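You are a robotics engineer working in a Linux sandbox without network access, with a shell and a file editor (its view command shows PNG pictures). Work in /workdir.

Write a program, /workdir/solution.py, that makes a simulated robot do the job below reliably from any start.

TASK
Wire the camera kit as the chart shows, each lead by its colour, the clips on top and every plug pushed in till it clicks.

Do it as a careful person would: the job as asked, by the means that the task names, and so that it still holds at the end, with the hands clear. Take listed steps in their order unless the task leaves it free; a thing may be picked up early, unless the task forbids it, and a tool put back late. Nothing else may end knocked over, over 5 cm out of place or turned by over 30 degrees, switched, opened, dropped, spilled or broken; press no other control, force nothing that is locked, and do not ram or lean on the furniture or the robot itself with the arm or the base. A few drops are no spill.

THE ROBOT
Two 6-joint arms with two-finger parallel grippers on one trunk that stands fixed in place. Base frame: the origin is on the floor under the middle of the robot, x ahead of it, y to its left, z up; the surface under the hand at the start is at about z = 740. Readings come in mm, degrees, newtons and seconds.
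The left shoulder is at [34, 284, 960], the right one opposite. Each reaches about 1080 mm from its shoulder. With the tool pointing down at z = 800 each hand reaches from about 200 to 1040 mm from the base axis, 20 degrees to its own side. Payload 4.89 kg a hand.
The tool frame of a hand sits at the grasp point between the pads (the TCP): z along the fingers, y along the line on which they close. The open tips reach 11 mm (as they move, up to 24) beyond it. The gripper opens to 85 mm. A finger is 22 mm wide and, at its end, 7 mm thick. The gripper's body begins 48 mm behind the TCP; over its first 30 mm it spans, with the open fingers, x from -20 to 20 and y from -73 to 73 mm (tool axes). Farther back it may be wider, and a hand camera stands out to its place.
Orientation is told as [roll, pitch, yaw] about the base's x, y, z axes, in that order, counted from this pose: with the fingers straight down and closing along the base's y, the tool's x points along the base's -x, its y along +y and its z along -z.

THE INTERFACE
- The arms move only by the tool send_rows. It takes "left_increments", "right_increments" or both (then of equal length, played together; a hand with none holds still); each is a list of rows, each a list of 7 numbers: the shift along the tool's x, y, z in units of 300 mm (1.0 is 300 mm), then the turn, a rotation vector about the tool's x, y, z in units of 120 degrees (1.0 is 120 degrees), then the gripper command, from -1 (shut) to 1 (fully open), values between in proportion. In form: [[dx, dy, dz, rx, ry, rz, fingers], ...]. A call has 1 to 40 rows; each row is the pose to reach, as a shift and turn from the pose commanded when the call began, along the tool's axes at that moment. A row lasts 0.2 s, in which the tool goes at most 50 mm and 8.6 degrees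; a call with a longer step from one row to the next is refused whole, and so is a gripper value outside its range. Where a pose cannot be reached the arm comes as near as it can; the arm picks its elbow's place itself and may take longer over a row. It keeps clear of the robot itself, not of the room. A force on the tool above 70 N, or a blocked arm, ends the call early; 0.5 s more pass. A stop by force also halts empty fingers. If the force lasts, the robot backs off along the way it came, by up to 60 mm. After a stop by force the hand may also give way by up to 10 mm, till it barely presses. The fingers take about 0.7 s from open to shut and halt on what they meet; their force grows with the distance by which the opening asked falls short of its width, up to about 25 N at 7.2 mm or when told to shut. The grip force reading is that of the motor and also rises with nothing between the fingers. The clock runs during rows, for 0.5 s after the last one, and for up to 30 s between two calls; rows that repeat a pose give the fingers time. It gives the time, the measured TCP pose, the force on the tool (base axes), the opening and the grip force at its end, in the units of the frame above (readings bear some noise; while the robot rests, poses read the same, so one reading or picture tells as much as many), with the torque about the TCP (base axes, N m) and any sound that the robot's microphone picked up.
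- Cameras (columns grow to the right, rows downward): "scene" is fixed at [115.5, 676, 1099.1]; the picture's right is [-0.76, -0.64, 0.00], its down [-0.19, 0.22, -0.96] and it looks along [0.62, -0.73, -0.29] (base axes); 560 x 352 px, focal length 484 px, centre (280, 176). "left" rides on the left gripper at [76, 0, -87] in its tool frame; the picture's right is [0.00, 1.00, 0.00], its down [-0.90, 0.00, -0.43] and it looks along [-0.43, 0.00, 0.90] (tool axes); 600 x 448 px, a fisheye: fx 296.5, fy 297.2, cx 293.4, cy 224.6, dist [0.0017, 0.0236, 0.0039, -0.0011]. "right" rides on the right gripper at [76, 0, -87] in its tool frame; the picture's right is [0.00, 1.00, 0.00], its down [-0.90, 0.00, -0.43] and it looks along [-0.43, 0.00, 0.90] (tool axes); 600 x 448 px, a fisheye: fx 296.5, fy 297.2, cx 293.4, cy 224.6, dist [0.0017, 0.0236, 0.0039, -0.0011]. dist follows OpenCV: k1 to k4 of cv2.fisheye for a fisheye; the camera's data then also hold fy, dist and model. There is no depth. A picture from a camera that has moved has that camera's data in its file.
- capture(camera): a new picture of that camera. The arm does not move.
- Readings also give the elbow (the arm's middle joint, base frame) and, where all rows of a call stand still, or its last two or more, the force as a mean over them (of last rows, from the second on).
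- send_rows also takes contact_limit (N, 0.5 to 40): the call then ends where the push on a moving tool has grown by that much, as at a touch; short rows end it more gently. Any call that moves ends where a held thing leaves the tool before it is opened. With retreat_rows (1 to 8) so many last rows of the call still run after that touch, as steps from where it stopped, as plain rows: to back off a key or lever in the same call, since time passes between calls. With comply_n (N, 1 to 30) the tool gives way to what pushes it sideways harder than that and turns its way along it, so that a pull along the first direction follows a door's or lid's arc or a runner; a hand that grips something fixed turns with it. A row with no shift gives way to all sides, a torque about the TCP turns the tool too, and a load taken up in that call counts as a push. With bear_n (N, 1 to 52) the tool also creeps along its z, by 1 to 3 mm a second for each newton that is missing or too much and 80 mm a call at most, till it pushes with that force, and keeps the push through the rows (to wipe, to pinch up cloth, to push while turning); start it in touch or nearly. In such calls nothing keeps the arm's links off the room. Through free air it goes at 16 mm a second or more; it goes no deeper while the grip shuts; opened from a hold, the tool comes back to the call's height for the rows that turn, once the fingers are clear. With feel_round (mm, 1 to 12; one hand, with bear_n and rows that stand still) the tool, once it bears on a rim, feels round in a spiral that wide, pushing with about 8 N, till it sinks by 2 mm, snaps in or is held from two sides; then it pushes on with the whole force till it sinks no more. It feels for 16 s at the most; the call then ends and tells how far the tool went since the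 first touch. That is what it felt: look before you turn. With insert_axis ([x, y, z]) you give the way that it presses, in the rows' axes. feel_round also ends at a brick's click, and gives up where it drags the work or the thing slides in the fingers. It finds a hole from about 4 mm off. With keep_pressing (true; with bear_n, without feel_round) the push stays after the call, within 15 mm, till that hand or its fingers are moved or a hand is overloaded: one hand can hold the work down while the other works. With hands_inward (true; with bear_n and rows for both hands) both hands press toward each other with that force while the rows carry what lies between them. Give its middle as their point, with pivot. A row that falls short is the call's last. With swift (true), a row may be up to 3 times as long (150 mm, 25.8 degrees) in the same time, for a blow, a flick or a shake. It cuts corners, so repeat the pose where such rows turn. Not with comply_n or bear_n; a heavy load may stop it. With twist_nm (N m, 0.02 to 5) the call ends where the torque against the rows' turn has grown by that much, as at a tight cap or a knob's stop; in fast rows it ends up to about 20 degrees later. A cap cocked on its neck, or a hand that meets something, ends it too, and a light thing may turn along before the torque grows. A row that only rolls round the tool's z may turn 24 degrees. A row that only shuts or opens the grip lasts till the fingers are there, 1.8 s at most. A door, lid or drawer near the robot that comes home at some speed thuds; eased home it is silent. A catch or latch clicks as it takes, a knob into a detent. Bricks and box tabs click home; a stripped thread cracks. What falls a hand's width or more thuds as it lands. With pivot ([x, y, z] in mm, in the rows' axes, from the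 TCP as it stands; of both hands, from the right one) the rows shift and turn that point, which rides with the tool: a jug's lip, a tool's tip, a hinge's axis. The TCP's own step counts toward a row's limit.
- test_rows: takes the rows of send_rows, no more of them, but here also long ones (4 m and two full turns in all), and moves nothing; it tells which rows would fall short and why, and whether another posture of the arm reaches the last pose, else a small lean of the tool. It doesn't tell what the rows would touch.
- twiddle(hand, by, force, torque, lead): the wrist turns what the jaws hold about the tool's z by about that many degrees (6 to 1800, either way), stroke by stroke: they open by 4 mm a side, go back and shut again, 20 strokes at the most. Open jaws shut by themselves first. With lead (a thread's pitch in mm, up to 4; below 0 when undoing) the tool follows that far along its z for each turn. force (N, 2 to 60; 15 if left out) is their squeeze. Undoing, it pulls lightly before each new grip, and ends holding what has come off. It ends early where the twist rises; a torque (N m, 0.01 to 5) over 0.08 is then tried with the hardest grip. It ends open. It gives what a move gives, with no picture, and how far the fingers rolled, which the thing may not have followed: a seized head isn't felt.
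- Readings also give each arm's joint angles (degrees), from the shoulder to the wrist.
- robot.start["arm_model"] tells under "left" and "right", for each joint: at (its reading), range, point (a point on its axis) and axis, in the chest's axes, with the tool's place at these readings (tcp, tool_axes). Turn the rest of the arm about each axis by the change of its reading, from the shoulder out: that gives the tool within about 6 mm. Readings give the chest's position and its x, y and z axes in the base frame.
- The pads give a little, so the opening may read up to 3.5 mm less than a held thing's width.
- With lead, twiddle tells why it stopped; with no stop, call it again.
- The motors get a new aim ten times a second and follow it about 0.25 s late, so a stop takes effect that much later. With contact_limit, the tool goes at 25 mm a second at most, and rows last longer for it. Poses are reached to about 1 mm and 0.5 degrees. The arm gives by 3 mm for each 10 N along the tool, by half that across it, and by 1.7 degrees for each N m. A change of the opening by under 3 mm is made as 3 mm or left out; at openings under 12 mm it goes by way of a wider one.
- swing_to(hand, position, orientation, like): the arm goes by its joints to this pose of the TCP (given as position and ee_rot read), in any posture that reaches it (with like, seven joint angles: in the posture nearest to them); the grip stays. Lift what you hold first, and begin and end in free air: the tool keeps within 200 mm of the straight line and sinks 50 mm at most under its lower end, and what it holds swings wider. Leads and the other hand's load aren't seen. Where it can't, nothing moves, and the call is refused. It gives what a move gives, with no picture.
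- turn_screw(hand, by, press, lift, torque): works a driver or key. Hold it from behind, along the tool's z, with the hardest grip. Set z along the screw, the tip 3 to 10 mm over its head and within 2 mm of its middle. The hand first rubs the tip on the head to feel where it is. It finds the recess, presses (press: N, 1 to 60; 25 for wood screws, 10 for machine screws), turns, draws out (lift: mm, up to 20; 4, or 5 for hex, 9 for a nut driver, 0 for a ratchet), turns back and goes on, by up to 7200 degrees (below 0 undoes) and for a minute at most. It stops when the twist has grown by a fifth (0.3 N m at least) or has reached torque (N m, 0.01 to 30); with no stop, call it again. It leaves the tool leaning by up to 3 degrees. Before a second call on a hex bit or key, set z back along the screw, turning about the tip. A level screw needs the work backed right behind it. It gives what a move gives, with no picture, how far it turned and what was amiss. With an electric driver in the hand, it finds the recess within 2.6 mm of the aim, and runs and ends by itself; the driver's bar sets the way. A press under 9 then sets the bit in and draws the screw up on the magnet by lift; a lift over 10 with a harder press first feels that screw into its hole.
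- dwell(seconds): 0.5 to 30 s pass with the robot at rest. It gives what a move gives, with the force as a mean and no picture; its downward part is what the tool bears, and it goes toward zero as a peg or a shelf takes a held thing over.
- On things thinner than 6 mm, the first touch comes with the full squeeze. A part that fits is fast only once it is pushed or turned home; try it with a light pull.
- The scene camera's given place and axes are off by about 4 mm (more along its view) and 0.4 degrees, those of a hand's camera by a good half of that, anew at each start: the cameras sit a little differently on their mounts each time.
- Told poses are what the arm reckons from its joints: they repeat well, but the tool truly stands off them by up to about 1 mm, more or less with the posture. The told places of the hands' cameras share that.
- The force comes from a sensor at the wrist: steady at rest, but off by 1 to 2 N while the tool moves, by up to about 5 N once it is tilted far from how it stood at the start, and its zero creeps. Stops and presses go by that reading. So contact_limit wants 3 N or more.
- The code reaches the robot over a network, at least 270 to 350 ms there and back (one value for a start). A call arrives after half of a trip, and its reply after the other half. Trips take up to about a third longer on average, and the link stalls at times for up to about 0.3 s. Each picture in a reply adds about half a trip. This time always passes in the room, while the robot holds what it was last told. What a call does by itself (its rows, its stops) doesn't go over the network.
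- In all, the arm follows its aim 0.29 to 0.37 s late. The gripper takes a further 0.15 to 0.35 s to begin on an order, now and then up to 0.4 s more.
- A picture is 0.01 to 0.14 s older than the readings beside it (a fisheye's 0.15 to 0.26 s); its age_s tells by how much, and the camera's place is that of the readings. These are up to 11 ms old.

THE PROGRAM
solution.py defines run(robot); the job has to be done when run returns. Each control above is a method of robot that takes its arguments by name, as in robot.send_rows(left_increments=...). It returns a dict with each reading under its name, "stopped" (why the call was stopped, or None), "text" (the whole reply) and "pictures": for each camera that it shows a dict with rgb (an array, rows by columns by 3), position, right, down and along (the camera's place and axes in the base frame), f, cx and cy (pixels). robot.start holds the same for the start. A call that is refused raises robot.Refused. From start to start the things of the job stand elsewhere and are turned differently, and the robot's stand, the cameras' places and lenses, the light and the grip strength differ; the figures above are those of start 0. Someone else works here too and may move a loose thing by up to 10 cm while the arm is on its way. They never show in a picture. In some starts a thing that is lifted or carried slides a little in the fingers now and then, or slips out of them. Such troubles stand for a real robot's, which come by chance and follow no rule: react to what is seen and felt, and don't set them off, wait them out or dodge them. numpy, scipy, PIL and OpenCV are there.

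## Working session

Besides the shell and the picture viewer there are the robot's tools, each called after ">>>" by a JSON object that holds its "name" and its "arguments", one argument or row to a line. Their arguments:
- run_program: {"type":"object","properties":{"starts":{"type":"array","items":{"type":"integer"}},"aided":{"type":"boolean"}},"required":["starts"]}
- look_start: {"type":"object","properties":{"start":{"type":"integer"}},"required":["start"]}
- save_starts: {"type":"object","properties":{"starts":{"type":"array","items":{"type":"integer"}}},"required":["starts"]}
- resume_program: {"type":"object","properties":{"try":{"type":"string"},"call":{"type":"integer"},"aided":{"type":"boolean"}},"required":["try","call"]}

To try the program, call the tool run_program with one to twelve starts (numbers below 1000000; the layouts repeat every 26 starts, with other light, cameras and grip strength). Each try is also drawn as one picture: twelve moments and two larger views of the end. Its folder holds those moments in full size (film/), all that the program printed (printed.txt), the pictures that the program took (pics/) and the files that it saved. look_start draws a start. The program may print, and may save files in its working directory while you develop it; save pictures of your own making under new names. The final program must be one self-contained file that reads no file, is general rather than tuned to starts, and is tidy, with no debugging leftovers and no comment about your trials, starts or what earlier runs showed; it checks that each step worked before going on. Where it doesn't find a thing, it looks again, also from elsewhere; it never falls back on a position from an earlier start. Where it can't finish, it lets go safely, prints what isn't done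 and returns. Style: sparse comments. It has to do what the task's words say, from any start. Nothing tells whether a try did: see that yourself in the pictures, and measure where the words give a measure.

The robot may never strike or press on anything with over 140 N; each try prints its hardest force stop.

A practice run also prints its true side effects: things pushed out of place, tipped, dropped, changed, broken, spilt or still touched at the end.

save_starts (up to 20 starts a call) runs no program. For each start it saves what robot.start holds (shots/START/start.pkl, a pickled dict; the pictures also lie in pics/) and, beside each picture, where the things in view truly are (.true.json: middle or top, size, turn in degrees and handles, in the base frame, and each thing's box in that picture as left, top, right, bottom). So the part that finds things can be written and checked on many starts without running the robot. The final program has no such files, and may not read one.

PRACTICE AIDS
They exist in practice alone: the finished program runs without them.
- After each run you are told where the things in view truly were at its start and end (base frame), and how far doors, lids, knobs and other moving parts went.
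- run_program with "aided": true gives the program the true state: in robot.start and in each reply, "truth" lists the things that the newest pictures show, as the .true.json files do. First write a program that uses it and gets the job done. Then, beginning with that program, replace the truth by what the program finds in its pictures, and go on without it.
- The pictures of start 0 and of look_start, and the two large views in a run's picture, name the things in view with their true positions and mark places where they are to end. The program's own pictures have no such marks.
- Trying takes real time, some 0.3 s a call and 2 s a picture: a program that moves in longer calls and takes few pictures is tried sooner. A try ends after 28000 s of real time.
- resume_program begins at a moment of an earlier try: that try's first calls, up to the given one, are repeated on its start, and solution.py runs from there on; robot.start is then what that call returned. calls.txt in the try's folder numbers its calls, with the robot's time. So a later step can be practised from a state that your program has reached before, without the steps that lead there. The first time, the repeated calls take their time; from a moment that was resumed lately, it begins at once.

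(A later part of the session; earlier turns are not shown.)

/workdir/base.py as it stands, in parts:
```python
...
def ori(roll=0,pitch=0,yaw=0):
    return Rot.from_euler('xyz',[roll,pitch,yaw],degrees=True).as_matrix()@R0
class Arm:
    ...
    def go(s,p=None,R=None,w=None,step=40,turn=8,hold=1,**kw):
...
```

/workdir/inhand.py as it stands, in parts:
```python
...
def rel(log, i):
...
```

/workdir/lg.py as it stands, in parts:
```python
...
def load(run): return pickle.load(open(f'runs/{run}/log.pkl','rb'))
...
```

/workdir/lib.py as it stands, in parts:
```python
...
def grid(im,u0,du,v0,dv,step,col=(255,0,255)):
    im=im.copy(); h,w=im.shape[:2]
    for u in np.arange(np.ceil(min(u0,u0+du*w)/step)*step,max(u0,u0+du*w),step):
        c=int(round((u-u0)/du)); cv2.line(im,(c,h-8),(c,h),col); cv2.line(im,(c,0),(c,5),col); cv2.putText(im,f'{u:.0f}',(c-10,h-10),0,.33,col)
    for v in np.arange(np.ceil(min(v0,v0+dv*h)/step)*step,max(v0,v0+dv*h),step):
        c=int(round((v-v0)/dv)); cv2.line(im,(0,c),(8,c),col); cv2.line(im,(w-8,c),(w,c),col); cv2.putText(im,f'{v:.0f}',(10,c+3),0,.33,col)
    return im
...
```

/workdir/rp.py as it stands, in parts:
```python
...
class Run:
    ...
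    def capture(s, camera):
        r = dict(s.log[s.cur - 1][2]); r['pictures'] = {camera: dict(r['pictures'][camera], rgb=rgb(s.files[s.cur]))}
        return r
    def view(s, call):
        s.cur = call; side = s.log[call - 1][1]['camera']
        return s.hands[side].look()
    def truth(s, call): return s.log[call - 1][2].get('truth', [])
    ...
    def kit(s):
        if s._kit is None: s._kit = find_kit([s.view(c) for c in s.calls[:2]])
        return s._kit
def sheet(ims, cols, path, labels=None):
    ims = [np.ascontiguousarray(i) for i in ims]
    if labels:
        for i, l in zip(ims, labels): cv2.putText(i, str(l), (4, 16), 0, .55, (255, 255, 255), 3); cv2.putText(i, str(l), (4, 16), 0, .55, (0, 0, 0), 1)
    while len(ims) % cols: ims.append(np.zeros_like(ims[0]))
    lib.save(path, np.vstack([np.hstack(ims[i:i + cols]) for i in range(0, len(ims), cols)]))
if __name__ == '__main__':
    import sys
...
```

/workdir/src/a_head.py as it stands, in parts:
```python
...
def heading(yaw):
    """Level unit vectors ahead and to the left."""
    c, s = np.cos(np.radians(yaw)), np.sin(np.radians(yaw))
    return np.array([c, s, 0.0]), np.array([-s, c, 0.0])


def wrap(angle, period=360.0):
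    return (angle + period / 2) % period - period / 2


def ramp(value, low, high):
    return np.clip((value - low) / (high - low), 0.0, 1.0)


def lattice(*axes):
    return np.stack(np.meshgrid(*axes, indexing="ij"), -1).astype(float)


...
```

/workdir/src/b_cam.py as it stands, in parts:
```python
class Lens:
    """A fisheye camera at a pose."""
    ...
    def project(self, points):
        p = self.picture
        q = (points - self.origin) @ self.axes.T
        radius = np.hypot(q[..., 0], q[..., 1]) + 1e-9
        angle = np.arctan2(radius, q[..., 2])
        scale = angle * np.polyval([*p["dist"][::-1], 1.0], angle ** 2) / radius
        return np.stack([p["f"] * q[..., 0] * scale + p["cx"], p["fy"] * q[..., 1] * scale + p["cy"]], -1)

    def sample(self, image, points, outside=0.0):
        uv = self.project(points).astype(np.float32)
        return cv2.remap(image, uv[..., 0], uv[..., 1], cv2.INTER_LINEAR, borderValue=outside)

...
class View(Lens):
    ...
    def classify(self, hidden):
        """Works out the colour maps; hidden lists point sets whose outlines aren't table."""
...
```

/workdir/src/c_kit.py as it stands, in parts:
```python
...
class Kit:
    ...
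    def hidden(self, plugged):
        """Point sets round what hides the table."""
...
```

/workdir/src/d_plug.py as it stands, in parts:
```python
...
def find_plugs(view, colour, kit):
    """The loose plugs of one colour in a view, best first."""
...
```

>>> {"name": "resume_program", "arguments": {
  "try": "010_start3",
  "call": 28,
  "aided": true
}}

```text
start 3: the program ran to its end; ended at 76 s after 4 calls; force stops 0; side effects: ck red lead b is still touched; picture: runs/011_start3/film.png
truly, at the start (base frame, mm): red lead middle [572.0, 109.0, 744.0]; red plug middle [705.0, 190.0, 746.0], turned -81.0 degrees; red plug middle [694.0, 49.0, 746.0], turned -84.0 degrees; yellow lead middle [528.0, 427.0, 743.0]; yellow plug middle [662.0, 476.0, 746.0], turned -97.0 degrees; yellow plug middle [648.0, 349.0, 746.0], turned -97.0 degrees; green lead middle [621.0, 6.0, 744.0]; green plug middle [710.0, 116.0, 746.0], turned -69.0 degrees; green plug middle [765.0, 2.0, 746.0], turned -66.0 degrees; blue lead middle [622.0, -119.0, 743.0]; blue plug middle [740.0, -37.0, 747.0], turned -83.0 degrees; blue plug middle [758.0, -168.0, 746.0], turned -83.0 degrees; black lead middle [553.0, -111.0, 745.0]; black plug middle [694.0, -92.0, 747.0], turned -104.0 degrees; black plug middle [653.0, -210.0, 746.0], turned -109.0 degrees
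truly, at the end (base frame, mm): red lead middle [708.0, 300.0, 759.0]; red plug middle [819.0, 440.0, 766.0], turned -90.0 degrees; red plug middle [814.0, 145.0, 768.0], turned -89.0 degrees; yellow lead middle [537.0, 423.0, 743.0]; yellow plug middle [662.0, 476.0, 746.0], turned -97.0 degrees; yellow plug middle [665.0, 331.0, 746.0], turned -106.0 degrees; green lead middle [621.0, 7.0, 744.0]; green plug middle [710.0, 120.0, 746.0], turned -69.0 degrees; green plug middle [765.0, 2.0, 746.0], turned -66.0 degrees; blue lead middle [622.0, -119.0, 743.0]; blue plug middle [740.0, -37.0, 747.0], turned -83.0 degrees; blue plug middle [758.0, -168.0, 746.0], turned -83.0 degrees; black lead middle [553.0, -111.0, 745.0]; black plug middle [694.0, -92.0, 747.0], turned -104.0 degrees; black plug middle [653.0, -210.0, 746.0], turned -109.0 degrees; wiring chart middle [1063.0, 59.0, 873.0], turned -86.0 degrees
near 60.7 [796.6, 145.0, 785.2] [0.0, -0.3, 0.0] [-0.4, -0.1, -0.1] [0.04, -0.05, -0.02] None None []
feel 71.1 [809.5, 144.1, 786.4] [0.9, 3.2, 0.9] [-2.9, 0.4, 0.4] [-0.12, -0.27, 0.03] None stopped in row 2 (left hand): it sank and bears again, or is held from two sides; the commanded pose is now the measured one ['the left tool went since the first touch: [4.1, -0.7, 1.1]']
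22.513386487960815
wiggle 75.1 [812.1, 144.1, 785.7] [0.7, 3.5, 1.0] [-17.3, -0.5, 2.4] [0.11, -0.08, -0.06] None None []
10.789439678192139
[{'name': 'red plug', 'centre': [819.0, 440.0, 766.0], 'size': [14.0, 13.0, 49.0], 'yaw': -90.0, 'tilt': 90, 'foot_top_z': [759.0, 773.0]}, {'name': 'red plug', 'centre': [814.0, 145.0, 768.0], 'size': [14.0, 13.0, 49.0], 'yaw': -89.0, 'tilt': 84, 'foot_top_z': [759.0, 777.0]}]
```

```bash
cd /workdir && cat base.py > solution.py && cat >> solution.py <<'EOF'

def run(robot):
    a = Arm(robot, 'left'); a.g = -1
    def tr():
        r = robot.capture(camera='left'); print([(t['centre'], t['yaw'], t['tilt']) for t in r['truth'] if t['name']=='red plug'])
    a.go([793, 144.8, 785], ori(), step=10, hold=0)
    a.go([812, 144.8, 785], step=2, hold=0, contact_limit=14); tr()
    a.go(w=19, hold=0); tr()
    a.go(w=0, hold=0); tr()
    a.go([824, 144.8, 785], step=2, hold=0, contact_limit=24); tr()
EOF
```

```text
(no output)
```

>>> {"name": "resume_program", "arguments": {
  "try": "010_start3",
  "call": 28,
  "aided": true
}}

```text
start 3: the program ran to its end; ended at 71 s after 9 calls; force stops 0; side effects: ck red lead b is still touched; picture: runs/012_start3/film.png
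truly, at the start (base frame, mm): red lead middle [572.0, 109.0, 744.0]; red plug middle [705.0, 190.0, 746.0], turned -81.0 degrees; red plug middle [694.0, 49.0, 746.0], turned -84.0 degrees; yellow lead middle [528.0, 427.0, 743.0]; yellow plug middle [662.0, 476.0, 746.0], turned -97.0 degrees; yellow plug middle [648.0, 349.0, 746.0], turned -97.0 degrees; green lead middle [621.0, 6.0, 744.0]; green plug middle [710.0, 116.0, 746.0], turned -69.0 degrees; green plug middle [765.0, 2.0, 746.0], turned -66.0 degrees; blue lead middle [622.0, -119.0, 743.0]; blue plug middle [740.0, -37.0, 747.0], turned -83.0 degrees; blue plug middle [758.0, -168.0, 746.0], turned -83.0 degrees; black lead middle [553.0, -111.0, 745.0]; black plug middle [694.0, -92.0, 747.0], turned -104.0 degrees; black plug middle [653.0, -210.0, 746.0], turned -109.0 degrees
truly, at the end (base frame, mm): red lead middle [708.0, 300.0, 757.0]; red plug middle [819.0, 440.0, 766.0], turned -90.0 degrees; red plug middle [816.0, 145.0, 767.0], turned -90.0 degrees; yellow lead middle [537.0, 423.0, 743.0]; yellow plug middle [662.0, 476.0, 746.0], turned -97.0 degrees; yellow plug middle [665.0, 331.0, 746.0], turned -106.0 degrees; green lead middle [621.0, 7.0, 744.0]; green plug middle [710.0, 120.0, 746.0], turned -69.0 degrees; green plug middle [765.0, 2.0, 746.0], turned -66.0 degrees; blue lead middle [622.0, -119.0, 743.0]; blue plug middle [740.0, -37.0, 747.0], turned -83.0 degrees; blue plug middle [758.0, -168.0, 746.0], turned -83.0 degrees; black lead middle [553.0, -111.0, 745.0]; black plug middle [694.0, -92.0, 747.0], turned -104.0 degrees; black plug middle [653.0, -210.0, 746.0], turned -109.0 degrees; wiring chart middle [1063.0, 59.0, 873.0], turned -86.0 degrees
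left t 60.7 aim [793.  144.8 785. ] at [793.3, 145.1, 785.0] [0.0, -0.3, 0.0] F [-0.3, 0.0, -0.4] T [0.01, -0.04, -0.01] w 14.1 41.1 stop  {} []
left t 63.6 aim [812.  144.8 785. ] at [807.9, 144.7, 785.2] [0.2, 0.2, 0.0] F [-11.7, 1.1, 2.5] T [0.17, 0.11, -0.01] w 14.1 40.9 stop  {} []
[([819.0, 440.0, 766.0], -90.0, 90), ([812.0, 145.0, 768.0], -90.0, 86)]
left t 66.0 aim [812.  144.8 785. ] at [808.0, 144.8, 785.2] [0.4, 0.1, -0.1] F [0.0, 0.2, 0.2] T [0.03, -0.03, -0.01] w 18.8 0.4 stop  {} []
[([819.0, 440.0, 766.0], -90.0, 90), ([812.0, 146.0, 767.0], -94.0, 87)]
left t 68.1 aim [812.  144.8 785. ] at [807.9, 144.8, 785.2] [0.4, 0.1, -0.1] F [-0.9, 0.0, 0.3] T [0.09, -0.08, -0.01] w 14.1 41.1 stop  {} []
[([819.0, 440.0, 766.0], -90.0, 90), ([812.0, 145.0, 767.0], -90.0, 87)]
left t 70.4 aim [824.  144.8 785. ] at [812.4, 144.9, 784.7] [0.2, 0.2, -0.1] F [1.9, -0.6, -0.1] T [0.09, -0.15, -0.01] w 14.1 40.7 stop stopped in row 5 (left hand): the force on the too {} []
[([819.0, 440.0, 766.0], -90.0, 90), ([816.0, 145.0, 767.0], -90.0, 88)]
```

```bash
cd /workdir && cat base.py > solution.py && cat >> solution.py <<'EOF'

def run(robot):
    a = Arm(robot, 'left'); a.g = -1
    def tr():
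        r = robot.capture(camera='left'); print([(t['centre'], t['yaw'], t['tilt']) for t in r['truth'] if t['name']=='red plug'][1:])
    def go(x, pitch, **kw):
        nose = np.array([x + 20, 144.8, 767.0]); R = ori(0, pitch, 0)
        r = a.go(nose - R @ np.array([-20, 0, 18.0]), R, hold=0, **kw); print(r.get('heard'))
    go(793, 0, step=10)
    go(812, 0, step=2, contact_limit=14)
    go(818, 0, step=2); tr()
    go(818, 3, turn=1.5); tr()
    go(818, -4, turn=1.5); tr()
    go(822, -4, step=2); tr()
EOF
```

```text
(no output)
```

>>> {"name": "resume_program", "arguments": {
  "try": "010_start3",
  "call": 28,
  "aided": true
}}

```text
start 3: the program ran to its end; ended at 72 s after 10 calls; force stops 0; side effects: ck red lead b is still touched; picture: runs/013_start3/film.png
truly, at the start (base frame, mm): red lead middle [572.0, 109.0, 744.0]; red plug middle [705.0, 190.0, 746.0], turned -81.0 degrees; red plug middle [694.0, 49.0, 746.0], turned -84.0 degrees; yellow lead middle [528.0, 427.0, 743.0]; yellow plug middle [662.0, 476.0, 746.0], turned -97.0 degrees; yellow plug middle [648.0, 349.0, 746.0], turned -97.0 degrees; green lead middle [621.0, 6.0, 744.0]; green plug middle [710.0, 116.0, 746.0], turned -69.0 degrees; green plug middle [765.0, 2.0, 746.0], turned -66.0 degrees; blue lead middle [622.0, -119.0, 743.0]; blue plug middle [740.0, -37.0, 747.0], turned -83.0 degrees; blue plug middle [758.0, -168.0, 746.0], turned -83.0 degrees; black lead middle [553.0, -111.0, 745.0]; black plug middle [694.0, -92.0, 747.0], turned -104.0 degrees; black plug middle [653.0, -210.0, 746.0], turned -109.0 degrees
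truly, at the end (base frame, mm): red lead middle [710.0, 300.0, 756.0]; red plug middle [819.0, 440.0, 766.0], turned -90.0 degrees; red plug middle [819.0, 145.0, 766.0], turned -90.0 degrees; yellow lead middle [537.0, 423.0, 743.0]; yellow plug middle [662.0, 476.0, 746.0], turned -97.0 degrees; yellow plug middle [665.0, 331.0, 746.0], turned -105.0 degrees; green lead middle [621.0, 7.0, 744.0]; green plug middle [710.0, 120.0, 746.0], turned -69.0 degrees; green plug middle [765.0, 2.0, 746.0], turned -66.0 degrees; blue lead middle [622.0, -119.0, 743.0]; blue plug middle [740.0, -37.0, 747.0], turned -83.0 degrees; blue plug middle [758.0, -168.0, 746.0], turned -83.0 degrees; black lead middle [553.0, -111.0, 745.0]; black plug middle [694.0, -92.0, 747.0], turned -104.0 degrees; black plug middle [653.0, -210.0, 746.0], turned -109.0 degrees; wiring chart middle [1063.0, 59.0, 873.0], turned -86.0 degrees
left t 60.7 aim [793.  144.8 785. ] at [793.3, 145.1, 785.0] [0.0, -0.3, 0.0] F [-0.3, 0.0, -0.4] T [0.01, -0.04, -0.01] w 14.1 41.1 stop  {} []
None
left t 63.6 aim [812.  144.8 785. ] at [807.9, 144.7, 785.2] [0.2, 0.2, 0.0] F [-11.7, 1.1, 2.5] T [0.17, 0.11, -0.01] w 14.1 40.9 stop  {} []
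None
left t 65.1 aim [818.  144.8 785. ] at [810.0, 144.5, 785.2] [0.4, 0.7, -0.1] F [-26.3, 2.2, 6.9] T [0.12, 0.21, 0.0] w 14.1 40.5 stop  {} []
None
[([814.0, 145.0, 768.0], -90.0, 86)]
left t 67.1 aim [819.  144.8 786. ] at [811.5, 144.7, 785.6] [0.1, 3.5, 0.2] F [-25.3, 1.3, 4.6] T [0.09, -0.11, 0.01] w 14.1 40.3 stop  {} []
None
[([814.0, 145.0, 768.0], -90.0, 84)]
left t 69.4 aim [816.8 144.8 783.6] at [814.0, 145.0, 782.7] [0.2, -3.5, 0.0] F [-7.0, 0.7, -0.7] T [0.01, 0.19, -0.01] w 14.1 40.9 stop  {'heard': 'snap'} []
snap
[([819.0, 145.0, 766.0], -90.0, 91)]
left t 71.2 aim [820.8 144.8 783.6] at [814.2, 144.9, 782.8] [0.3, -3.0, 0.0] F [-21.0, 3.0, 3.8] T [0.0, 0.29, 0.02] w 14.1 40.6 stop  {} []
None
[([819.0, 145.0, 766.0], -90.0, 91)]
```

```bash
cd /workdir && cat > ds.py <<'EOF'
"""Collects views with truth into a cache."""
import sys
from rp import *
import inhand
out=[]
for d in sorted(glob.glob('runs/009*')+glob.glob('runs/010*')):
    r=Run(d[5:])
    for c in r.calls:
        A=inhand.rel(r.log,c-1)
        if A is None: continue
        v=r.view(c)
        pl=[t for t in r.truth(c) if 'plug' in t['name']]
        t=min(pl,key=lambda t:np.linalg.norm(np.array(t['centre'])-v.tcp+[0,0,19]))
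        if np.linalg.norm(np.array(t['centre'])-v.tcp+[0,0,19])>9: continue
        out.append(dict(run=r.name,call=c,picture=v.picture,origin=v.origin,axes=v.axes,tcp=v.tcp,tool=v.tool,truth=t,colour=A[0]))
pickle.dump(out,open('v/held.pkl','wb')); print(len(out))
EOF
python3 ds.py && cat > t2.py <<'EOF'
from rp import *
D=pickle.load(open('v/held.pkl','rb'))
ims=[];lab=[]
for col,zs in (('red',(6,-6)),('green',(6,)),('black',(6.5,0,-6.5))):
  for z in zs:
    acc=[]
    for d in D:
        t=d['truth']
        if d['colour']!=col or t['tilt']!=90 or d['tcp'][2]>770: continue
        L=Lens(d['picture'],d['origin'],d['axes']); f,l=heading(t['yaw']+90)
        c=np.array(t['centre'],float); c[2]=746 if col!='black' else 746.5
        c+= l*((d['tcp']-c)@l)
        g=lattice(np.arange(40,-45,-0.1),np.arange(13,-13,-0.1))
        P=c+g@np.array([f,l])+UP*z
        acc.append(L.sample(d['picture']['rgb'],P).astype(float))
    im=np.clip((np.mean(acc,0)/255)**0.7*255,0,255).astype(np.uint8)
    ims.append(lib.grid(im,13,-0.1,40,-0.1,5,(255,255,0))); lab.append(f'{col} z{z} n{len(acc)}')
sheet(ims,6,'v/s.png',lab)
EOF
python3 t2.py
```

```text
268
```

View /workdir/v/s.png

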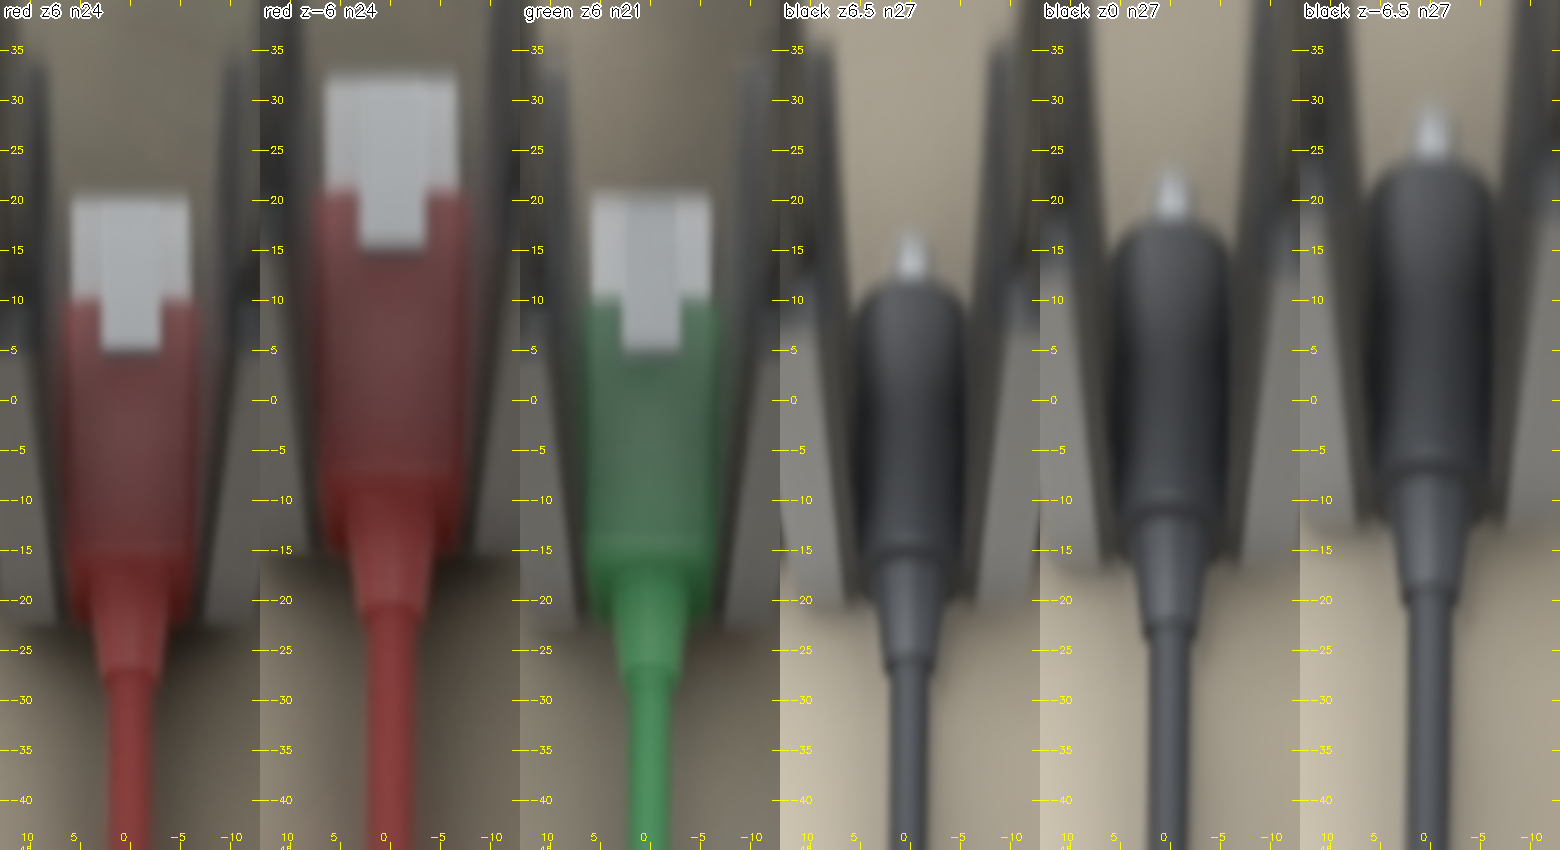

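```bash
cd /workdir && cat > t3.py <<'EOF'
from rp import *
import time
def edge(start, end, way, count):
    """Samples of a straight edge and of its mirror image, each with the way across it."""
    return [[np.multiply(p, m), np.multiply(way, m)] for p in np.linspace(start, end, count) for m in ([1, 1, 1], [1, -1, 1])]
def arc(x, radius, angles):
    return [[(x, radius * s, radius * c), (0, s, c)] for s, c in zip(np.sin(np.radians(angles)), np.cos(np.radians(angles)))]
E = {True: np.array(edge((28.5, 1, 4), (28.5, 4.6, 4), (1, 0, 0), 3) + edge((16, 3.9, 6), (16, 5.6, 6), (1, 0, 0), 3) + edge((9.3, 0.3, 7), (9.3, 1.7, 7), (1, 0, 0), 3)
     + edge((11, 2.8, 6.8), (14, 2.8, 6.4), (0, 1, 0), 2) + edge((-10, 4.9, -6), (-10, 6, -6), (1, 0, 0), 2) + edge((-10, 1, 6), (-10, 5, 6), (1, 0, 0), 2)
     + edge((-16, 3.4, 0), (-19, 3.1, 0), (0, 1, 0), 2) + edge((-22, 2.2, 0), (-24, 2.2, 0), (0, 1, 0), 1)+ arc(-20, 3, [-35, -12, 12, 35]), float),
     False: np.array(arc(25.2, 2.1, [-50, -25, 0, 25, 50]) + edge((23, 2.1, 0), (24.5, 2.1, 0), (0, 1, 0), 2) + arc(15.6, 6.5, [-45, -30, -8, 0, 8, 30, 45]) + arc(-11.3, 6.5, [-30, -10, 10, 30])
     + edge((-17, 3.4, 0), (-20, 3.1, 0), (0, 1, 0), 3) + edge((-22.5, 2.2, 0), (-24, 2.2, 0), (0, 1, 0), 2) + arc(-21, 3, [-35, -12, 12, 35]), float)}
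def fit_held(view, edges, origin, axes):
    """axes: rows ahead, left, up of the plug as expected."""
    logs = np.log(cv2.GaussianBlur(view.picture["rgb"].astype(np.float32), (0, 0), 0.6) + 12)
    def place(q, points):
        c, s = np.cos(np.radians(q[..., 3:])), np.sin(np.radians(q[..., 3:]))
        x, y, z = points.T
        local = np.stack([c * x + s * z, y + 0 * c, c * z - s * x], -1) + q[..., None, :3]
        return view.project(origin + local @ axes)
    points, ways = edges[:, 0], edges[:, 1]
    normal = place(np.zeros(4), points + 0.1 * ways) - place(np.zeros(4), points)
    normal /= np.linalg.norm(normal, axis=1, keepdims=True)
    def contrast(uv, normal, gap):
        a, b = (uv + gap * normal).astype(np.float32), (uv - gap * normal).astype(np.float32)
        return np.linalg.norm(cv2.remap(logs, a[..., 0], a[..., 1], cv2.INTER_LINEAR) - cv2.remap(logs, b[..., 0], b[..., 1], cv2.INTER_LINEAR), axis=-1)
    spread = np.array([2.5, 1.0, 1.5, 6.0])
    trials = lattice(np.arange(-7, 7.1, 0.5), [-0.8, -0.4, 0, 0.4, 0.8], np.arange(-6, 3.1, 1), np.arange(-20, 13, 2)).reshape(-1, 4)
    score = np.sqrt(np.minimum(contrast(place(trials, points), normal, 0.9), 0.8) / 0.8).mean(1)
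    best = (score - 0.004 * np.sum((trials / spread) ** 2, 1)).argmax()
    q = trials[best]
    steps = np.arange(-1.6, 1.61, 0.1)
    for _ in range(2):
        across = place(q, points)[:, None] + steps[:, None] * normal[:, None]
        rise = contrast(across, normal[:, None], 0.7)
        found = across[np.arange(len(points)), rise.argmax(1)]
        weight = ramp(rise.max(1), 0.04, 0.25) * (np.abs(steps[rise.argmax(1)]) < 1.55)
        q = least_squares(lambda q: np.append(((place(q, points) - found) * normal).sum(1) * weight, PRIOR * q / spread), q, loss="soft_l1", f_scale=0.4).x
    return q, score[best], ((place(q, points) - found) * normal).sum(1), weight, place(q, points)
PRIOR = 0.6
if __name__ == '__main__':
    D = pickle.load(open('v/held.pkl', 'rb'))
    for keyed in (True, False):
        rows = []; R = []; W = []
        for d in D:
            if (d['colour'] != 'black') != keyed: continue
            t = d['truth']; v = Lens(d['picture'], d['origin'], d['axes'])
            axes = d['tool'].T * [[-1], [1], [-1]]
            origin = d['tcp'] - (18.3 if keyed else 18.0) * axes[2]
            q, sc, res, w, uv = fit_held(v, E[keyed], origin, axes)
            R.append(res * w); W.append(w)
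            back = 5.3 if keyed else 3.6
            pitch = np.radians(90 - t['tilt']); f = heading(t['yaw'] + 90)[0] * np.cos(pitch) - UP * np.sin(pitch)
            c = (np.array(t['centre']) - back * f - origin) @ axes.T
            tp = np.degrees(np.arctan2(-f @ axes[2], f @ axes[0]))
            rows.append([*q, *c, tp, sc])
            if abs(tp) > 2.5 or abs(q[3] - tp) > 2.2: print(d['run'], d['call'], d['colour'], q.round(1), c.round(1), round(tp, 1), round(sc, 2))
        A = np.array(rows); e = A[:, :4] - A[:, 4:8]
        print('keyed', keyed, len(A), 'bias', e.mean(0).round(2), 'sd', e.std(0).round(2), 'truth sd', A[:, 4:8].std(0).round(2), 'score', np.percentile(A[:, 8], [0, 5, 50, 100]).round(2))
        print((np.sum(R, 0) / np.sum(W, 0)).round(1)); print(np.mean(W, 0).round(1))
EOF
time python3 t3.py
```

```text
009_start0 11 red [-1.   0.1  1.   4.4] [-0.6  0.2  0.7] 2.8 0.86
009_start0 13 red [ 0.3  0.1 -0.6  3.9] [-0.7  0.1  1. ] 2.9 0.78
009_start0 25 red [-0.9 -0.1  0.3  2.1] [-0.5  0.1  0.1] -0.1 0.8
009_start0 57 yellow [-1.3 -0.1  1.   2.6] [-0.2 -0.3 -0.4] 0.0 0.73
009_start0 119 green [ 0.2 -0.2 -0.7  2.5] [-0.5  0.6 -0.4] 0.2 0.68
009_start0 147 blue [-1.8 -0.   0.8  3.5] [-1.1 -0.5 -0.4] 0.9 0.81
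009_start1 11 red [-0.7  0.1  1.4  5. ] [-0.2  0.2  0.6] 3.0 0.85
009_start1 13 red [-0.6 -0.1  1.2  4.8] [0.3 0.1 0.2] 2.1 0.77
009_start1 29 red [-1.8 -0.1  0.4  2.4] [-1.1 -0.1 -0.3] 0.0 0.85
009_start1 41 yellow [-1.2 -0.   0.6  2.8] [-1.3 -0.1  0.6] 0.5 0.9
009_start1 43 yellow [-1.3  0.1  0.7  2.5] [-1.3  0.5  0.1] 0.1 0.82
009_start2 25 red [-0.6 -0.1 -0.6  2.3] [-0.3  0.   0.4] -0.2 0.75
009_start2 55 yellow [-0.1  0.3  0.9  1. ] [0.8 0.  0.2] -1.4 0.86
009_start2 57 yellow [0.4 0.2 0.4 0.9] [ 0.4 -0.3  0.7] -2.1 0.74
009_start2 98 blue [-1.1 -0.2  0.3  2.3] [-0.2  0.  -0.2] -0.1 0.74
009_start2 112 blue [-0.8  0.1  0.1  2.2] [-0.4 -0.3 -0.1] -0.2 0.7
010_start10 11 red [-0.8  0.   1.1  3. ] [ 0.1 -0.3  0.6] 0.3 0.79
010_start10 27 red [-0.6 -0.   1.1  3.8] [0.4 0.3 0.3] 0.0 0.75
010_start10 51 yellow [0.1 0.1 0.3 2.2] [ 0.6 -0.3  0. ] -0.8 0.8
010_start10 112 blue [-0.5 -0.  -0.5 -1.2] [ 0.1 -0.4 -0.6] -3.0 0.86
010_start11 11 red [-1.  -0.   1.2  2. ] [ 0.4 -0.2  0.3] -0.4 0.84
010_start11 13 red [ 0.6 -0.  -1.   1.3] [0.8 0.1 0.4] -1.0 0.75
010_start11 27 red [-1.   0.   0.5  2.3] [0.4 0.3 0.3] -0.4 0.86
010_start11 43 yellow [-0.9 -0.1  0.7  2.3] [0.2 0.1 0.1] -0.3 0.84
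010_start11 60 yellow [-0.6  0.   0.9  2.5] [0.1 0.2 0.4] -0.0 0.87
010_start11 78 green [-0.1  0.   0.6  2.7] [0.7 0.2 0.1] -0.3 0.75
010_start11 80 green [0.3 0.  0.3 2.2] [ 0.8  0.6 -0.3] -0.2 0.75
010_start11 125 blue [-0.7 -0.1  1.2  2.2] [1.3 1.3 0.1] -0.2 0.84
010_start12 38 red [-1.2 -0.2  1.3  2.3] [0.1 0.6 1.8] -0.1 0.81
010_start12 72 yellow [-0.8 -0.1  0.5  2.4] [0.3 0.9 0.9] -0.2 0.74
010_start12 89 yellow [-0.4 -0.3  2.6  2.5] [ 2.7 -0.5  1.7] -0.2 0.8
010_start12 104 green [-0.6 -0.1  0.2  2.6] [0.7 0.6 0.7] 0.2 0.83
010_start12 106 green [-0.6  0.   0.2  2.4] [1.4 1.1 0.1] 0.1 0.69
010_start13 26 red [-1.  -0.2  0.9  4.7] [-0.6  1.   1.3] 3.3 0.82
010_start13 28 red [-0.9 -0.1  1.   4.7] [0.1 0.5 1.2] 3.3 0.87
010_start13 74 yellow [ 0.1 -0.3  1.1  2.8] [1.7 0.8 0.8] 0.2 0.86
010_start13 103 yellow [-0.6 -0.1  1.   1.5] [0.6 0.4 1.1] -1.1 0.76
010_start13 148 blue [-0.5  0.  -0.1  2.5] [0.1 0.5 0.3] -0.1 0.78
010_start13 164 blue [-1.  -0.   0.8  2.1] [ 0.4  0.7 -0.3] -0.1 0.87
010_start14 13 red [-0.3  0.1  0.   2.4] [ 0.1 -0.7 -0.2] -0.0 0.79
010_start14 28 red [-0.9 -0.1  1.7  2.9] [ 0.7 -0.4  0.1] -0.1 0.81
010_start14 70 yellow [-0.9  0.1  1.1  2.5] [-0.4 -0.6 -1.2] -0.1 0.75
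010_start14 83 green [-1.2  0.   0.8  5.8] [-1.4  0.2 -0.6] 2.0 0.7
010_start14 116 blue [-0.7  0.1 -0.8  2.5] [0.  0.8 0.5] -0.2 0.76
010_start14 118 blue [  0.    0.1  -5.2 -17.5] [ 1.3 -0.6 -3.6] -16.2 0.76
010_start3 27 red [-1.5  0.1  0.   6.1] [-2.2  0.5  0.6] 4.1 0.75
010_start3 29 red [-1.   0.2 -0.9  4.1] [-2.   0.5  1.7] 4.2 0.81
010_start3 55 red [-1.2 -0.2  0.3  2.3] [-0.2 -0.   0.1] -0.6 0.84
010_start3 85 yellow [ 0.2 -0.1  0.3  2.6] [ 1.3 -0.6  0.4] -0.1 0.79
010_start3 87 yellow [0.3 0.1 0.  0.7] [ 0.9 -0.2  0.4] -1.7 0.75
010_start3 99 green [-0.5  0.   0.8  2.6] [0.9 0.1 0.7] -0.2 0.82
010_start3 101 green [-0.5 -0.   0.2  0.7] [ 0.9 -0.2 -0.3] -2.2 0.73
010_start3 114 green [-2.8  0.1  3.3  4.1] [ 0.4 -0.5  0.6] 0.1 0.73
010_start3 154 blue [-0.1 -0.   0.2  2.8] [0.6 0.  0.4] -0.3 0.74
010_start4 27 red [-0.5 -0.   0.4  4. ] [-0.3  0.   0.5] 3.3 0.82
010_start4 29 red [ 0.7  0.1 -1.3  2.3] [-0.7 -0.1  0.2] 2.9 0.82
010_start4 95 green [-4.7  0.   4.4  4.3] [ 0.4 -0.3 -0.1] 0.1 0.79
010_start4 97 green [-2.6 -0.1  2.2  3.3] [ 0.5  0.4 -0.3] 0.2 0.72
010_start5 31 red [-1.2  0.1  0.7  2.3] [ 0.1 -0.8 -0.1] -0.0 0.76
010_start5 48 red [-0.2  0.2 -0.5  2.8] [ 0.3 -0.3  0.2] 0.3 0.73
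010_start5 119 blue [-0.6 -0.   0.3  4.2] [0.5 0.  0.3] 0.1 0.69
010_start6 11 red [-0.9 -0.   0.5  2.6] [-0.2  1.   0.6] -0.3 0.76
010_start6 13 red [-1.4 -0.   1.1  2.7] [-1.   0.4 -0.2] -0.0 0.71
010_start6 58 yellow [-0.3 -0.2  1.5  2.7] [0.6 0.4 0.6] 0.1 0.85
010_start6 85 yellow [-0.6 -0.1  0.5  2.5] [0.2 0.7 0.4] 0.0 0.78
010_start6 87 yellow [-0.9 -0.1  1.   2.9] [-0.   0.6  0.5] 0.1 0.68
010_start6 137 blue [-1.5 -0.1  1.1  5.6] [-0.5  0.6  0.6] 3.2 0.73
010_start6 139 blue [ -1.2  -0.2  -7.2 -14.2] [-1.6  1.4 -3.9] -12.0 0.75
010_start7 60 yellow [-0.6  0.   1.2  3. ] [ 1.7 -0.   0.5] -0.0 0.9
010_start7 76 yellow [-0.3  0.1  1.7  3.1] [ 1.1 -0.3  0.6] -0.2 0.82
010_start7 78 yellow [ 0.5 -0.   0.8  2.6] [ 1.3 -0.3 -0. ] -0.1 0.73
010_start7 107 green [-0.4  0.1  0.5  4. ] [0.  0.1 1. ] 1.7 0.81
010_start8 58 blue [-0.5  0.   0.8  4.3] [0.3 0.6 0.3] 0.0 0.73
010_start8 60 blue [-0.2  0.1  0.2  2.7] [ 0.4  0.1 -0.3] -0.1 0.85
010_start9 26 red [-0.4 -0.4 -0.   2.6] [0.5 0.1 0.3] 0.3 0.83
010_start9 87 green [-1.2 -0.2  1.9  3.8] [0.8 0.3 0.6] -0.1 0.68
010_start9 89 green [-0.5 -0.   1.   2.5] [1.1 1.  0.2] -0.0 0.74
010_start9 106 green [ 2.5 -0.2 -3.  -4.1] [ 1.8  0.4 -0.9] -4.1 0.83
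keyed True 210 bias [-0.37 -0.13 -0.4   1.58] sd [0.87 0.55 1.16 1.05] truth sd [0.85 0.51 0.68 1.7 ] score [0.67 0.7  0.81 0.9 ]
[ 0.   0.  -0.  -0.1 -0.  -0.1  0.5  0.5  0.5  0.5  0.7  0.6 -0.4 -0.4
 -0.4 -0.4 -0.3 -0.4 -0.3 -0.4 -0.3 -0.5  0.  -0.1 -0.4 -0.5  0.2  0.2
  0.2  0.  -0.4 -0.3  0.   0.1  0.   0.   0.1  0.1  0.2 -0. ]
[1.  1.  0.9 1.  0.9 0.9 1.  0.9 1.  0.9 0.9 1.  1.  1.  1.  1.  1.  1.
 1.  1.  1.  1.  1.  0.9 0.9 0.9 0.8 0.8 0.8 0.5 1.  1.  0.9 0.9 1.  1.
 0.6 0.8 0.8 0.7]
009_start1 118 black [-0.6  0.4  0.3  3.3] [ 0.1 -0.5  0.4] 0.0 0.63
009_start1 136 black [-0.3  0.4 -0.6  3.5] [-0.4 -0.6 -0.5] 0.2 0.68
009_start2 144 black [ 2.   0.2 -3.1 -3. ] [-0.3 -0.1 -0.6] 0.1 0.64
010_start10 146 black [ 0.1 -0.2 -0.4  2.8] [ 0.7 -0.2 -1.1] -0.4 0.79
010_start12 178 black [ 1.2  0.1 -0.7  3. ] [0.9 0.4 0. ] 0.1 0.72
010_start12 180 black [ 4.6  0.1 -5.6 -7.7] [ 1.2  0.2 -0.8] -0.2 0.65
010_start13 177 black [ 0.2  0.  -0.4  2.4] [-0.3  0.3 -1.1] 0.0 0.78
010_start13 179 black [-0.1  0.1  0.   3.2] [-0.3 -0.  -0.5] 0.3 0.68
010_start14 192 black [ 1.6  0.1 -1.8  3.8] [ 0.1  0.8 -0.8] 0.3 0.8
010_start3 199 black [-0.3 -0.2 -0.1  3.7] [ 0.3 -0.5  0.9] 3.8 0.69
010_start3 201 black [ 0.  -0.  -0.6  3.8] [0.1 0.3 0.9] 3.8 0.67
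010_start4 176 black [ 1.5  0.1 -2.4 -3.8] [-0.7 -0.1 -0.3] -0.1 0.66
010_start7 153 black [ 1.6 -0.1 -3.2 -4.3] [-0.2  0.  -1.7] -0.0 0.68
010_start7 192 black [ 0.2  0.  -0.4  4.4] [-0.7 -0.1 -0.5] 1.1 0.79
010_start9 167 black [ 0.4 -0.2 -0.4 -4.3] [-0.1  0.3 -0.4] -4.8 0.8
010_start9 191 black [-0.6 -0.1 -0.3  2.9] [-2.2 -0.1 -0.5] 0.2 0.74
010_start9 193 black [ 2.   0.  -3.6 -2.3] [-1.  -0.3  0.2] 0.2 0.59
keyed False 58 bias [ 0.37 -0.09 -0.3   0.71] sd [1.   0.57 1.17 1.91] truth sd [0.72 0.54 0.6  1.  ] score [0.59 0.64 0.72 0.82]
[ 0.5  0.4  0.4  0.5  0.6  0.3  0.5  0.5  0.3 -0.3 -0.5 -0.1 -0.1 -0.2
 -0.5 -0.1 -0.2  0.1  0.1 -0.2  0.5  0.4  0.6  0.5  1.   0.9  0.3  0.3
  0.4  0.4  0.4  0.1  0.   0.3]
[0.8 0.8 0.8 0.7 0.6 0.6 0.8 0.7 0.8 0.9 0.9 1.  1.  1.  0.9 0.9 0.4 0.7
 0.7 0.5 0.9 0.9 0.9 1.  0.9 0.9 1.  0.9 1.  1.  0.7 0.9 0.7 0.6]
real	0m28.403s
user	0m26.702s
sys	0m3.171s
```

```bash
cd /workdir && cat > t4.py <<'EOF'
from t3 import *
import t3
D = pickle.load(open('v/held.pkl', 'rb'))
for keyed in (True, False):
    R=[];W=[];X=[]
    for d in D:
        t=d['truth']
        if (d['colour'] != 'black') != keyed or t['tilt']!=90: continue
        v = Lens(d['picture'], d['origin'], d['axes']); axes = d['tool'].T * [[-1], [1], [-1]]
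        origin = d['tcp'] - (18.3 if keyed else 18.0) * axes[2]
        c=(np.array(t['centre']) - (5.3 if keyed else 3.6) * axes[0] - origin) @ axes.T
        q, sc, res, w, uv = fit_held(v, E[keyed], origin, axes)
        pts,ways=E[keyed][:,0],E[keyed][:,1]
        P=lambda p: v.project(origin+(p+[c[0],q[1],c[2]*0.5])@axes)
        n=P(pts+0.1*ways)-P(pts); n/=np.linalg.norm(n,axis=1,keepdims=True)
        found=uv-res[:,None]*n
        per=((P(pts+[1,0,0])-P(pts))*n).sum(1); pw=((P(pts+ways)-P(pts))*n).sum(1)
        dev=((found-P(pts))*n).sum(1)
        R.append(np.where(np.abs(per)>0.5,dev/per,dev/pw)); W.append(w); X.append(c)
    R=np.array(R);W=np.array(W); print(np.mean(X,0))
    for p,m,s in zip(pts,np.median(R,0),R.std(0)):
        if p[1]>=0: print(p.round(1),round(m,2),round(s,2))
EOF
python3 t4.py
```

```text
[0.26852852 0.1212122  0.12322548]
[28.5  1.   4. ] -1.43 0.7
[28.5  2.8  4. ] -1.47 0.75
[28.5  4.6  4. ] -1.42 0.74
[16.   3.9  6. ] -1.26 0.64
[16.   4.8  6. ] -1.29 0.64
[16.   5.6  6. ] -1.36 0.62
[9.3 0.3 7. ] -0.48 0.67
[9.3 1.  7. ] -0.45 0.68
[9.3 1.7 7. ] -0.48 0.68
[11.   2.8  6.8] 0.11 0.16
[14.   2.8  6.4] 0.13 0.19
[-10.    4.9  -6. ] -0.55 0.6
[-10.   6.  -6.] -0.32 0.62
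[-10.   1.   6.] -0.31 0.67
[-10.   5.   6.] -0.28 0.73
[-16.    3.4   0. ] 0.17 0.21
[-19.    3.1   0. ] 0.06 0.34
[-22.    2.2   0. ] 0.01 0.21
[-20.    0.6   2.9] -0.32 0.6
[-20.    1.7   2.5] -0.04 0.88
[-0.34755627  0.13925983 -0.5620436 ]
[25.2  0.   2.1] -0.67 0.74
[25.2  0.9  1.9] -0.88 0.96
[25.2  1.6  1.3] -1.82 1.22
[23.   2.1  0. ] -0.52 0.52
[24.5  2.1  0. ] -0.3 0.43
[15.6  0.   6.5] -0.17 0.55
[15.6  0.9  6.4] -0.09 0.57
[15.6  3.2  5.6] 0.19 0.71
[15.6  4.6  4.6] -0.22 1.03
[-11.3   1.1   6.4] -0.08 0.68
[-11.3   3.2   5.6] 0.51 1.26
[-17.    3.4   0. ] -0.24 0.2
[-18.5   3.2   0. ] -0.31 0.2
[-20.    3.1   0. ] -0.45 0.15
[-22.5   2.2   0. ] -0.13 0.16
[-24.    2.2   0. ] -0.17 0.16
[-21.    0.6   2.9] 0.51 0.63
[-21.    1.7   2.5] 0.38 1.18
```

```bash
cd /workdir && cat > ev.py <<'EOF'
"""Runs the plug finder over the pictures of runs and matches the finds with the truth."""
import sys, time
from rp import *
from multiprocessing import Pool
cv2.setNumThreads(1)
def seated(kit, truth):
    out = set()
    for t in truth:
        if 'plug' in t['name'] and t['centre'][2] > 762:
            l = kit.local(np.array(t['centre']))
            for n in CHART[t['name'].split()[0]]:
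                if abs(l[1] - SOCKETS[n]) < 6 and l[0] > -18: out.add(n)
    return out
def one(name):
    r = Run(name); kit = r.kit; rows = []
    for c in r.calls:
        v = r.view(c)
        if v.tcp[2] < 830: continue
        tr = r.truth(c); plugged = seated(kit, tr)
        v.classify(kit.hidden(plugged))
        for col in CHART:
            T = [t for t in tr if t['name'] == col + ' plug' and t['centre'][2] < 760]
            found = find_plugs(v, col, kit); used = set()
            for p in found:
                best = None
                for i, t in enumerate(T):
                    f, l = heading(t['yaw'] + 90); d = p.at - (np.array(t['centre']) - (5.3 if col != 'black' else 3.6) * f)
                    if np.linalg.norm(d[:2]) < 16: best = (d @ f, d @ l, wrap(p.yaw - t['yaw'] - 90)); used.add(i)
                rows.append(dict(run=name, call=c, col=col, score=p.score, at=p.at, yaw=p.yaw, dist=np.linalg.norm(p.at - v.origin), err=best, extra={k: x for k, x in vars(p).items() if k not in ('view', 'at')}))
            for i, t in enumerate(T):
                P = np.array(t['centre'])
                if i not in used and v.sample(v.free, P + lattice([-20, 0, 20], [-20, 0, 20], [0])[:, :, 0]).min() > .9:
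                    rows.append(dict(run=name, call=c, col=col, score=0, at=P, yaw=t['yaw'] + 90, dist=np.linalg.norm(P - v.origin), err='miss', h=v.origin[2] - TABLE))
    return rows
if __name__ == '__main__':
    names = [d[5:] for a in sys.argv[1:] for d in sorted(glob.glob('runs/' + a + '*'))]
    t = time.time()
    with Pool(2) as p: rows = sum(p.map(one, names), [])
    pickle.dump(rows, open('v/ev.pkl', 'wb')); print(len(rows), round(time.time() - t))
EOF
cat > ev2.py <<'EOF'
import pickle, numpy as np
rows = pickle.load(open('/workdir/v/ev.pkl', 'rb'))
pc = lambda a, q: np.percentile(a, q).round(2) if len(a) else None
for lo, hi in ((0, 260), (260, 360), (360, 700)):
    for col in ('red', 'yellow', 'green', 'blue', 'black'):
        R = [r for r in rows if r['col'] == col and lo <= r['dist'] < hi]
        tp = [r for r in R if isinstance(r['err'], tuple) and abs(r['err'][2]) < 25]
        rev = [r for r in R if isinstance(r['err'], tuple) and abs(r['err'][2]) >= 25]
        fp = [r['score'] for r in R if r['err'] is None]; miss = [r for r in R if r['err'] == 'miss' and r['dist'] < 1.8 * r['h']]
        e = np.array([r['err'] for r in tp])
        print(lo, col, 'tp', len(tp), pc([r['score'] for r in tp], [0, 5, 50]), 'turned', len(rev), pc([r['score'] for r in rev], [100]), 'fp', len(fp), pc(fp, [50, 90, 100]), 'miss', len(miss), 'err', np.median(e, 0).round(1), np.percentile(np.abs(e - np.median(e, 0)), 95, axis=0).round(1))
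EOF
python3 ev.py 009 010 && python3 ev2.py
```

```text
1885 223
0 red tp 87 [0.8  0.86 0.9 ] turned 0 None fp 91 [0.55 0.66 0.81] miss 0 err [-0.3 -0.7 -0.4] [2.8 2.1 2.2]
0 yellow tp 108 [0.54 0.79 0.87] turned 0 None fp 55 [0.58 0.66 0.67] miss 0 err [-1.1 -0.1  0.8] [4.2 2.1 3.6]
0 green tp 119 [0.58 0.84 0.9 ] turned 2 [0.6] fp 35 [0.55 0.61 0.64] miss 1 err [-0.4 -0.2 -0.3] [4.1 1.6 2.3]
0 blue tp 108 [0.76 0.84 0.89] turned 0 None fp 23 [0.57 0.71 0.86] miss 0 err [-0.4 -0.5 -0.3] [2.1 1.6 2.2]
0 black tp 108 [0.58 0.82 0.92] turned 1 [0.73] fp 0 None miss 0 err [ 0.  -0.3 -0.5] [2.3 1.8 2.5]
260 red tp 15 [0.56 0.67 0.88] turned 3 [0.81] fp 39 [0.59 0.68 0.73] miss 0 err [-1.3 -0.7  0.1] [8.3 3.6 5.4]
260 yellow tp 46 [0.5  0.79 0.87] turned 0 None fp 65 [0.58 0.67 0.75] miss 0 err [-1.6  0.1  1.3] [2.7 2.4 4.6]
260 green tp 89 [0.5  0.77 0.89] turned 1 [0.76] fp 47 [0.56 0.63 0.67] miss 0 err [-0.3 -0.5 -1.5] [2.9 2.6 4.6]
260 blue tp 97 [0.59 0.73 0.87] turned 1 [0.69] fp 60 [0.58 0.65 0.71] miss 1 err [-1.1 -0.5 -1. ] [3.2 2.1 4.2]
260 black tp 78 [0.52 0.7  0.9 ] turned 0 None fp 21 [0.57 0.74 0.77] miss 0 err [-0.2 -0.2 -2.3] [2.7 2.2 5.5]
360 red tp 64 [0.57 0.81 0.88] turned 1 [0.57] fp 22 [0.57 0.67 0.68] miss 0 err [-1.3 -0.4 -0.2] [4.8 4.3 3. ]
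360 yellow tp 54 [0.74 0.82 0.85] turned 0 None fp 46 [0.63 0.7  0.83] miss 0 err [-1.4 -0.6  0.4] [2.8 3.5 6.6]
360 green tp 77 [0.61 0.82 0.88] turned 1 [0.86] fp 33 [0.61 0.64 0.68] miss 1 err [-1.  -0.3 -0.1] [3.  4.  5.7]
360 blue tp 67 [0.76 0.83 0.86] turned 1 [0.72] fp 31 [0.63 0.68 0.74] miss 3 err [-1.3 -0.3 -0. ] [3.2 3.4 4. ]
360 black tp 48 [0.56 0.74 0.85] turned 1 [0.72] fp 56 [0.74 0.81 0.84] miss 0 err [-0.8  0.1 -1.4] [2.9 3.9 6.2]
```

```bash
cd /workdir && cat > ev3.py <<'EOF'
import sys
from rp import *
rows = pickle.load(open('/workdir/v/ev.pkl', 'rb'))
fp = sorted([r for r in rows if r['err'] is None and r['col'] != 'black'], key=lambda r: -r['score'])[:18]
fpb = sorted([r for r in rows if r['err'] is None and r['col'] == 'black'], key=lambda r: -r['score'])[:27:3]
tp = sorted([r for r in rows if isinstance(r['err'], tuple) and abs(r['err'][2]) < 25], key=lambda r: r['score'])[:18]
rev = sorted([r for r in rows if isinstance(r['err'], tuple) and abs(r['err'][2]) >= 25], key=lambda r: -r['score'])[:9]
runs = {}; ims = []; lab = []
for tag, L in (('F', fp), ('F', fpb), ('T', tp), ('R', rev)):
    for r in L:
        R = runs.setdefault(r['run'], None) or Run(r['run']); runs[r['run']] = R
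        v = R.view(r['call']); f, l = heading(r['yaw'])
        P = r['at'] + lattice(np.arange(45, -45, -0.5), np.arange(40, -40, -0.5)) @ np.array([f, l])
        ims.append(v.sample(v.picture['rgb'], P)); lab.append(f"{tag}{r['run'][9:]}:{r['call']} {r['col'][:3]} {r['score']:.2f}")
sheet(ims, 9, 'v/s.png', lab)
EOF
python3 ev3.py
```

```text
(no output)
```

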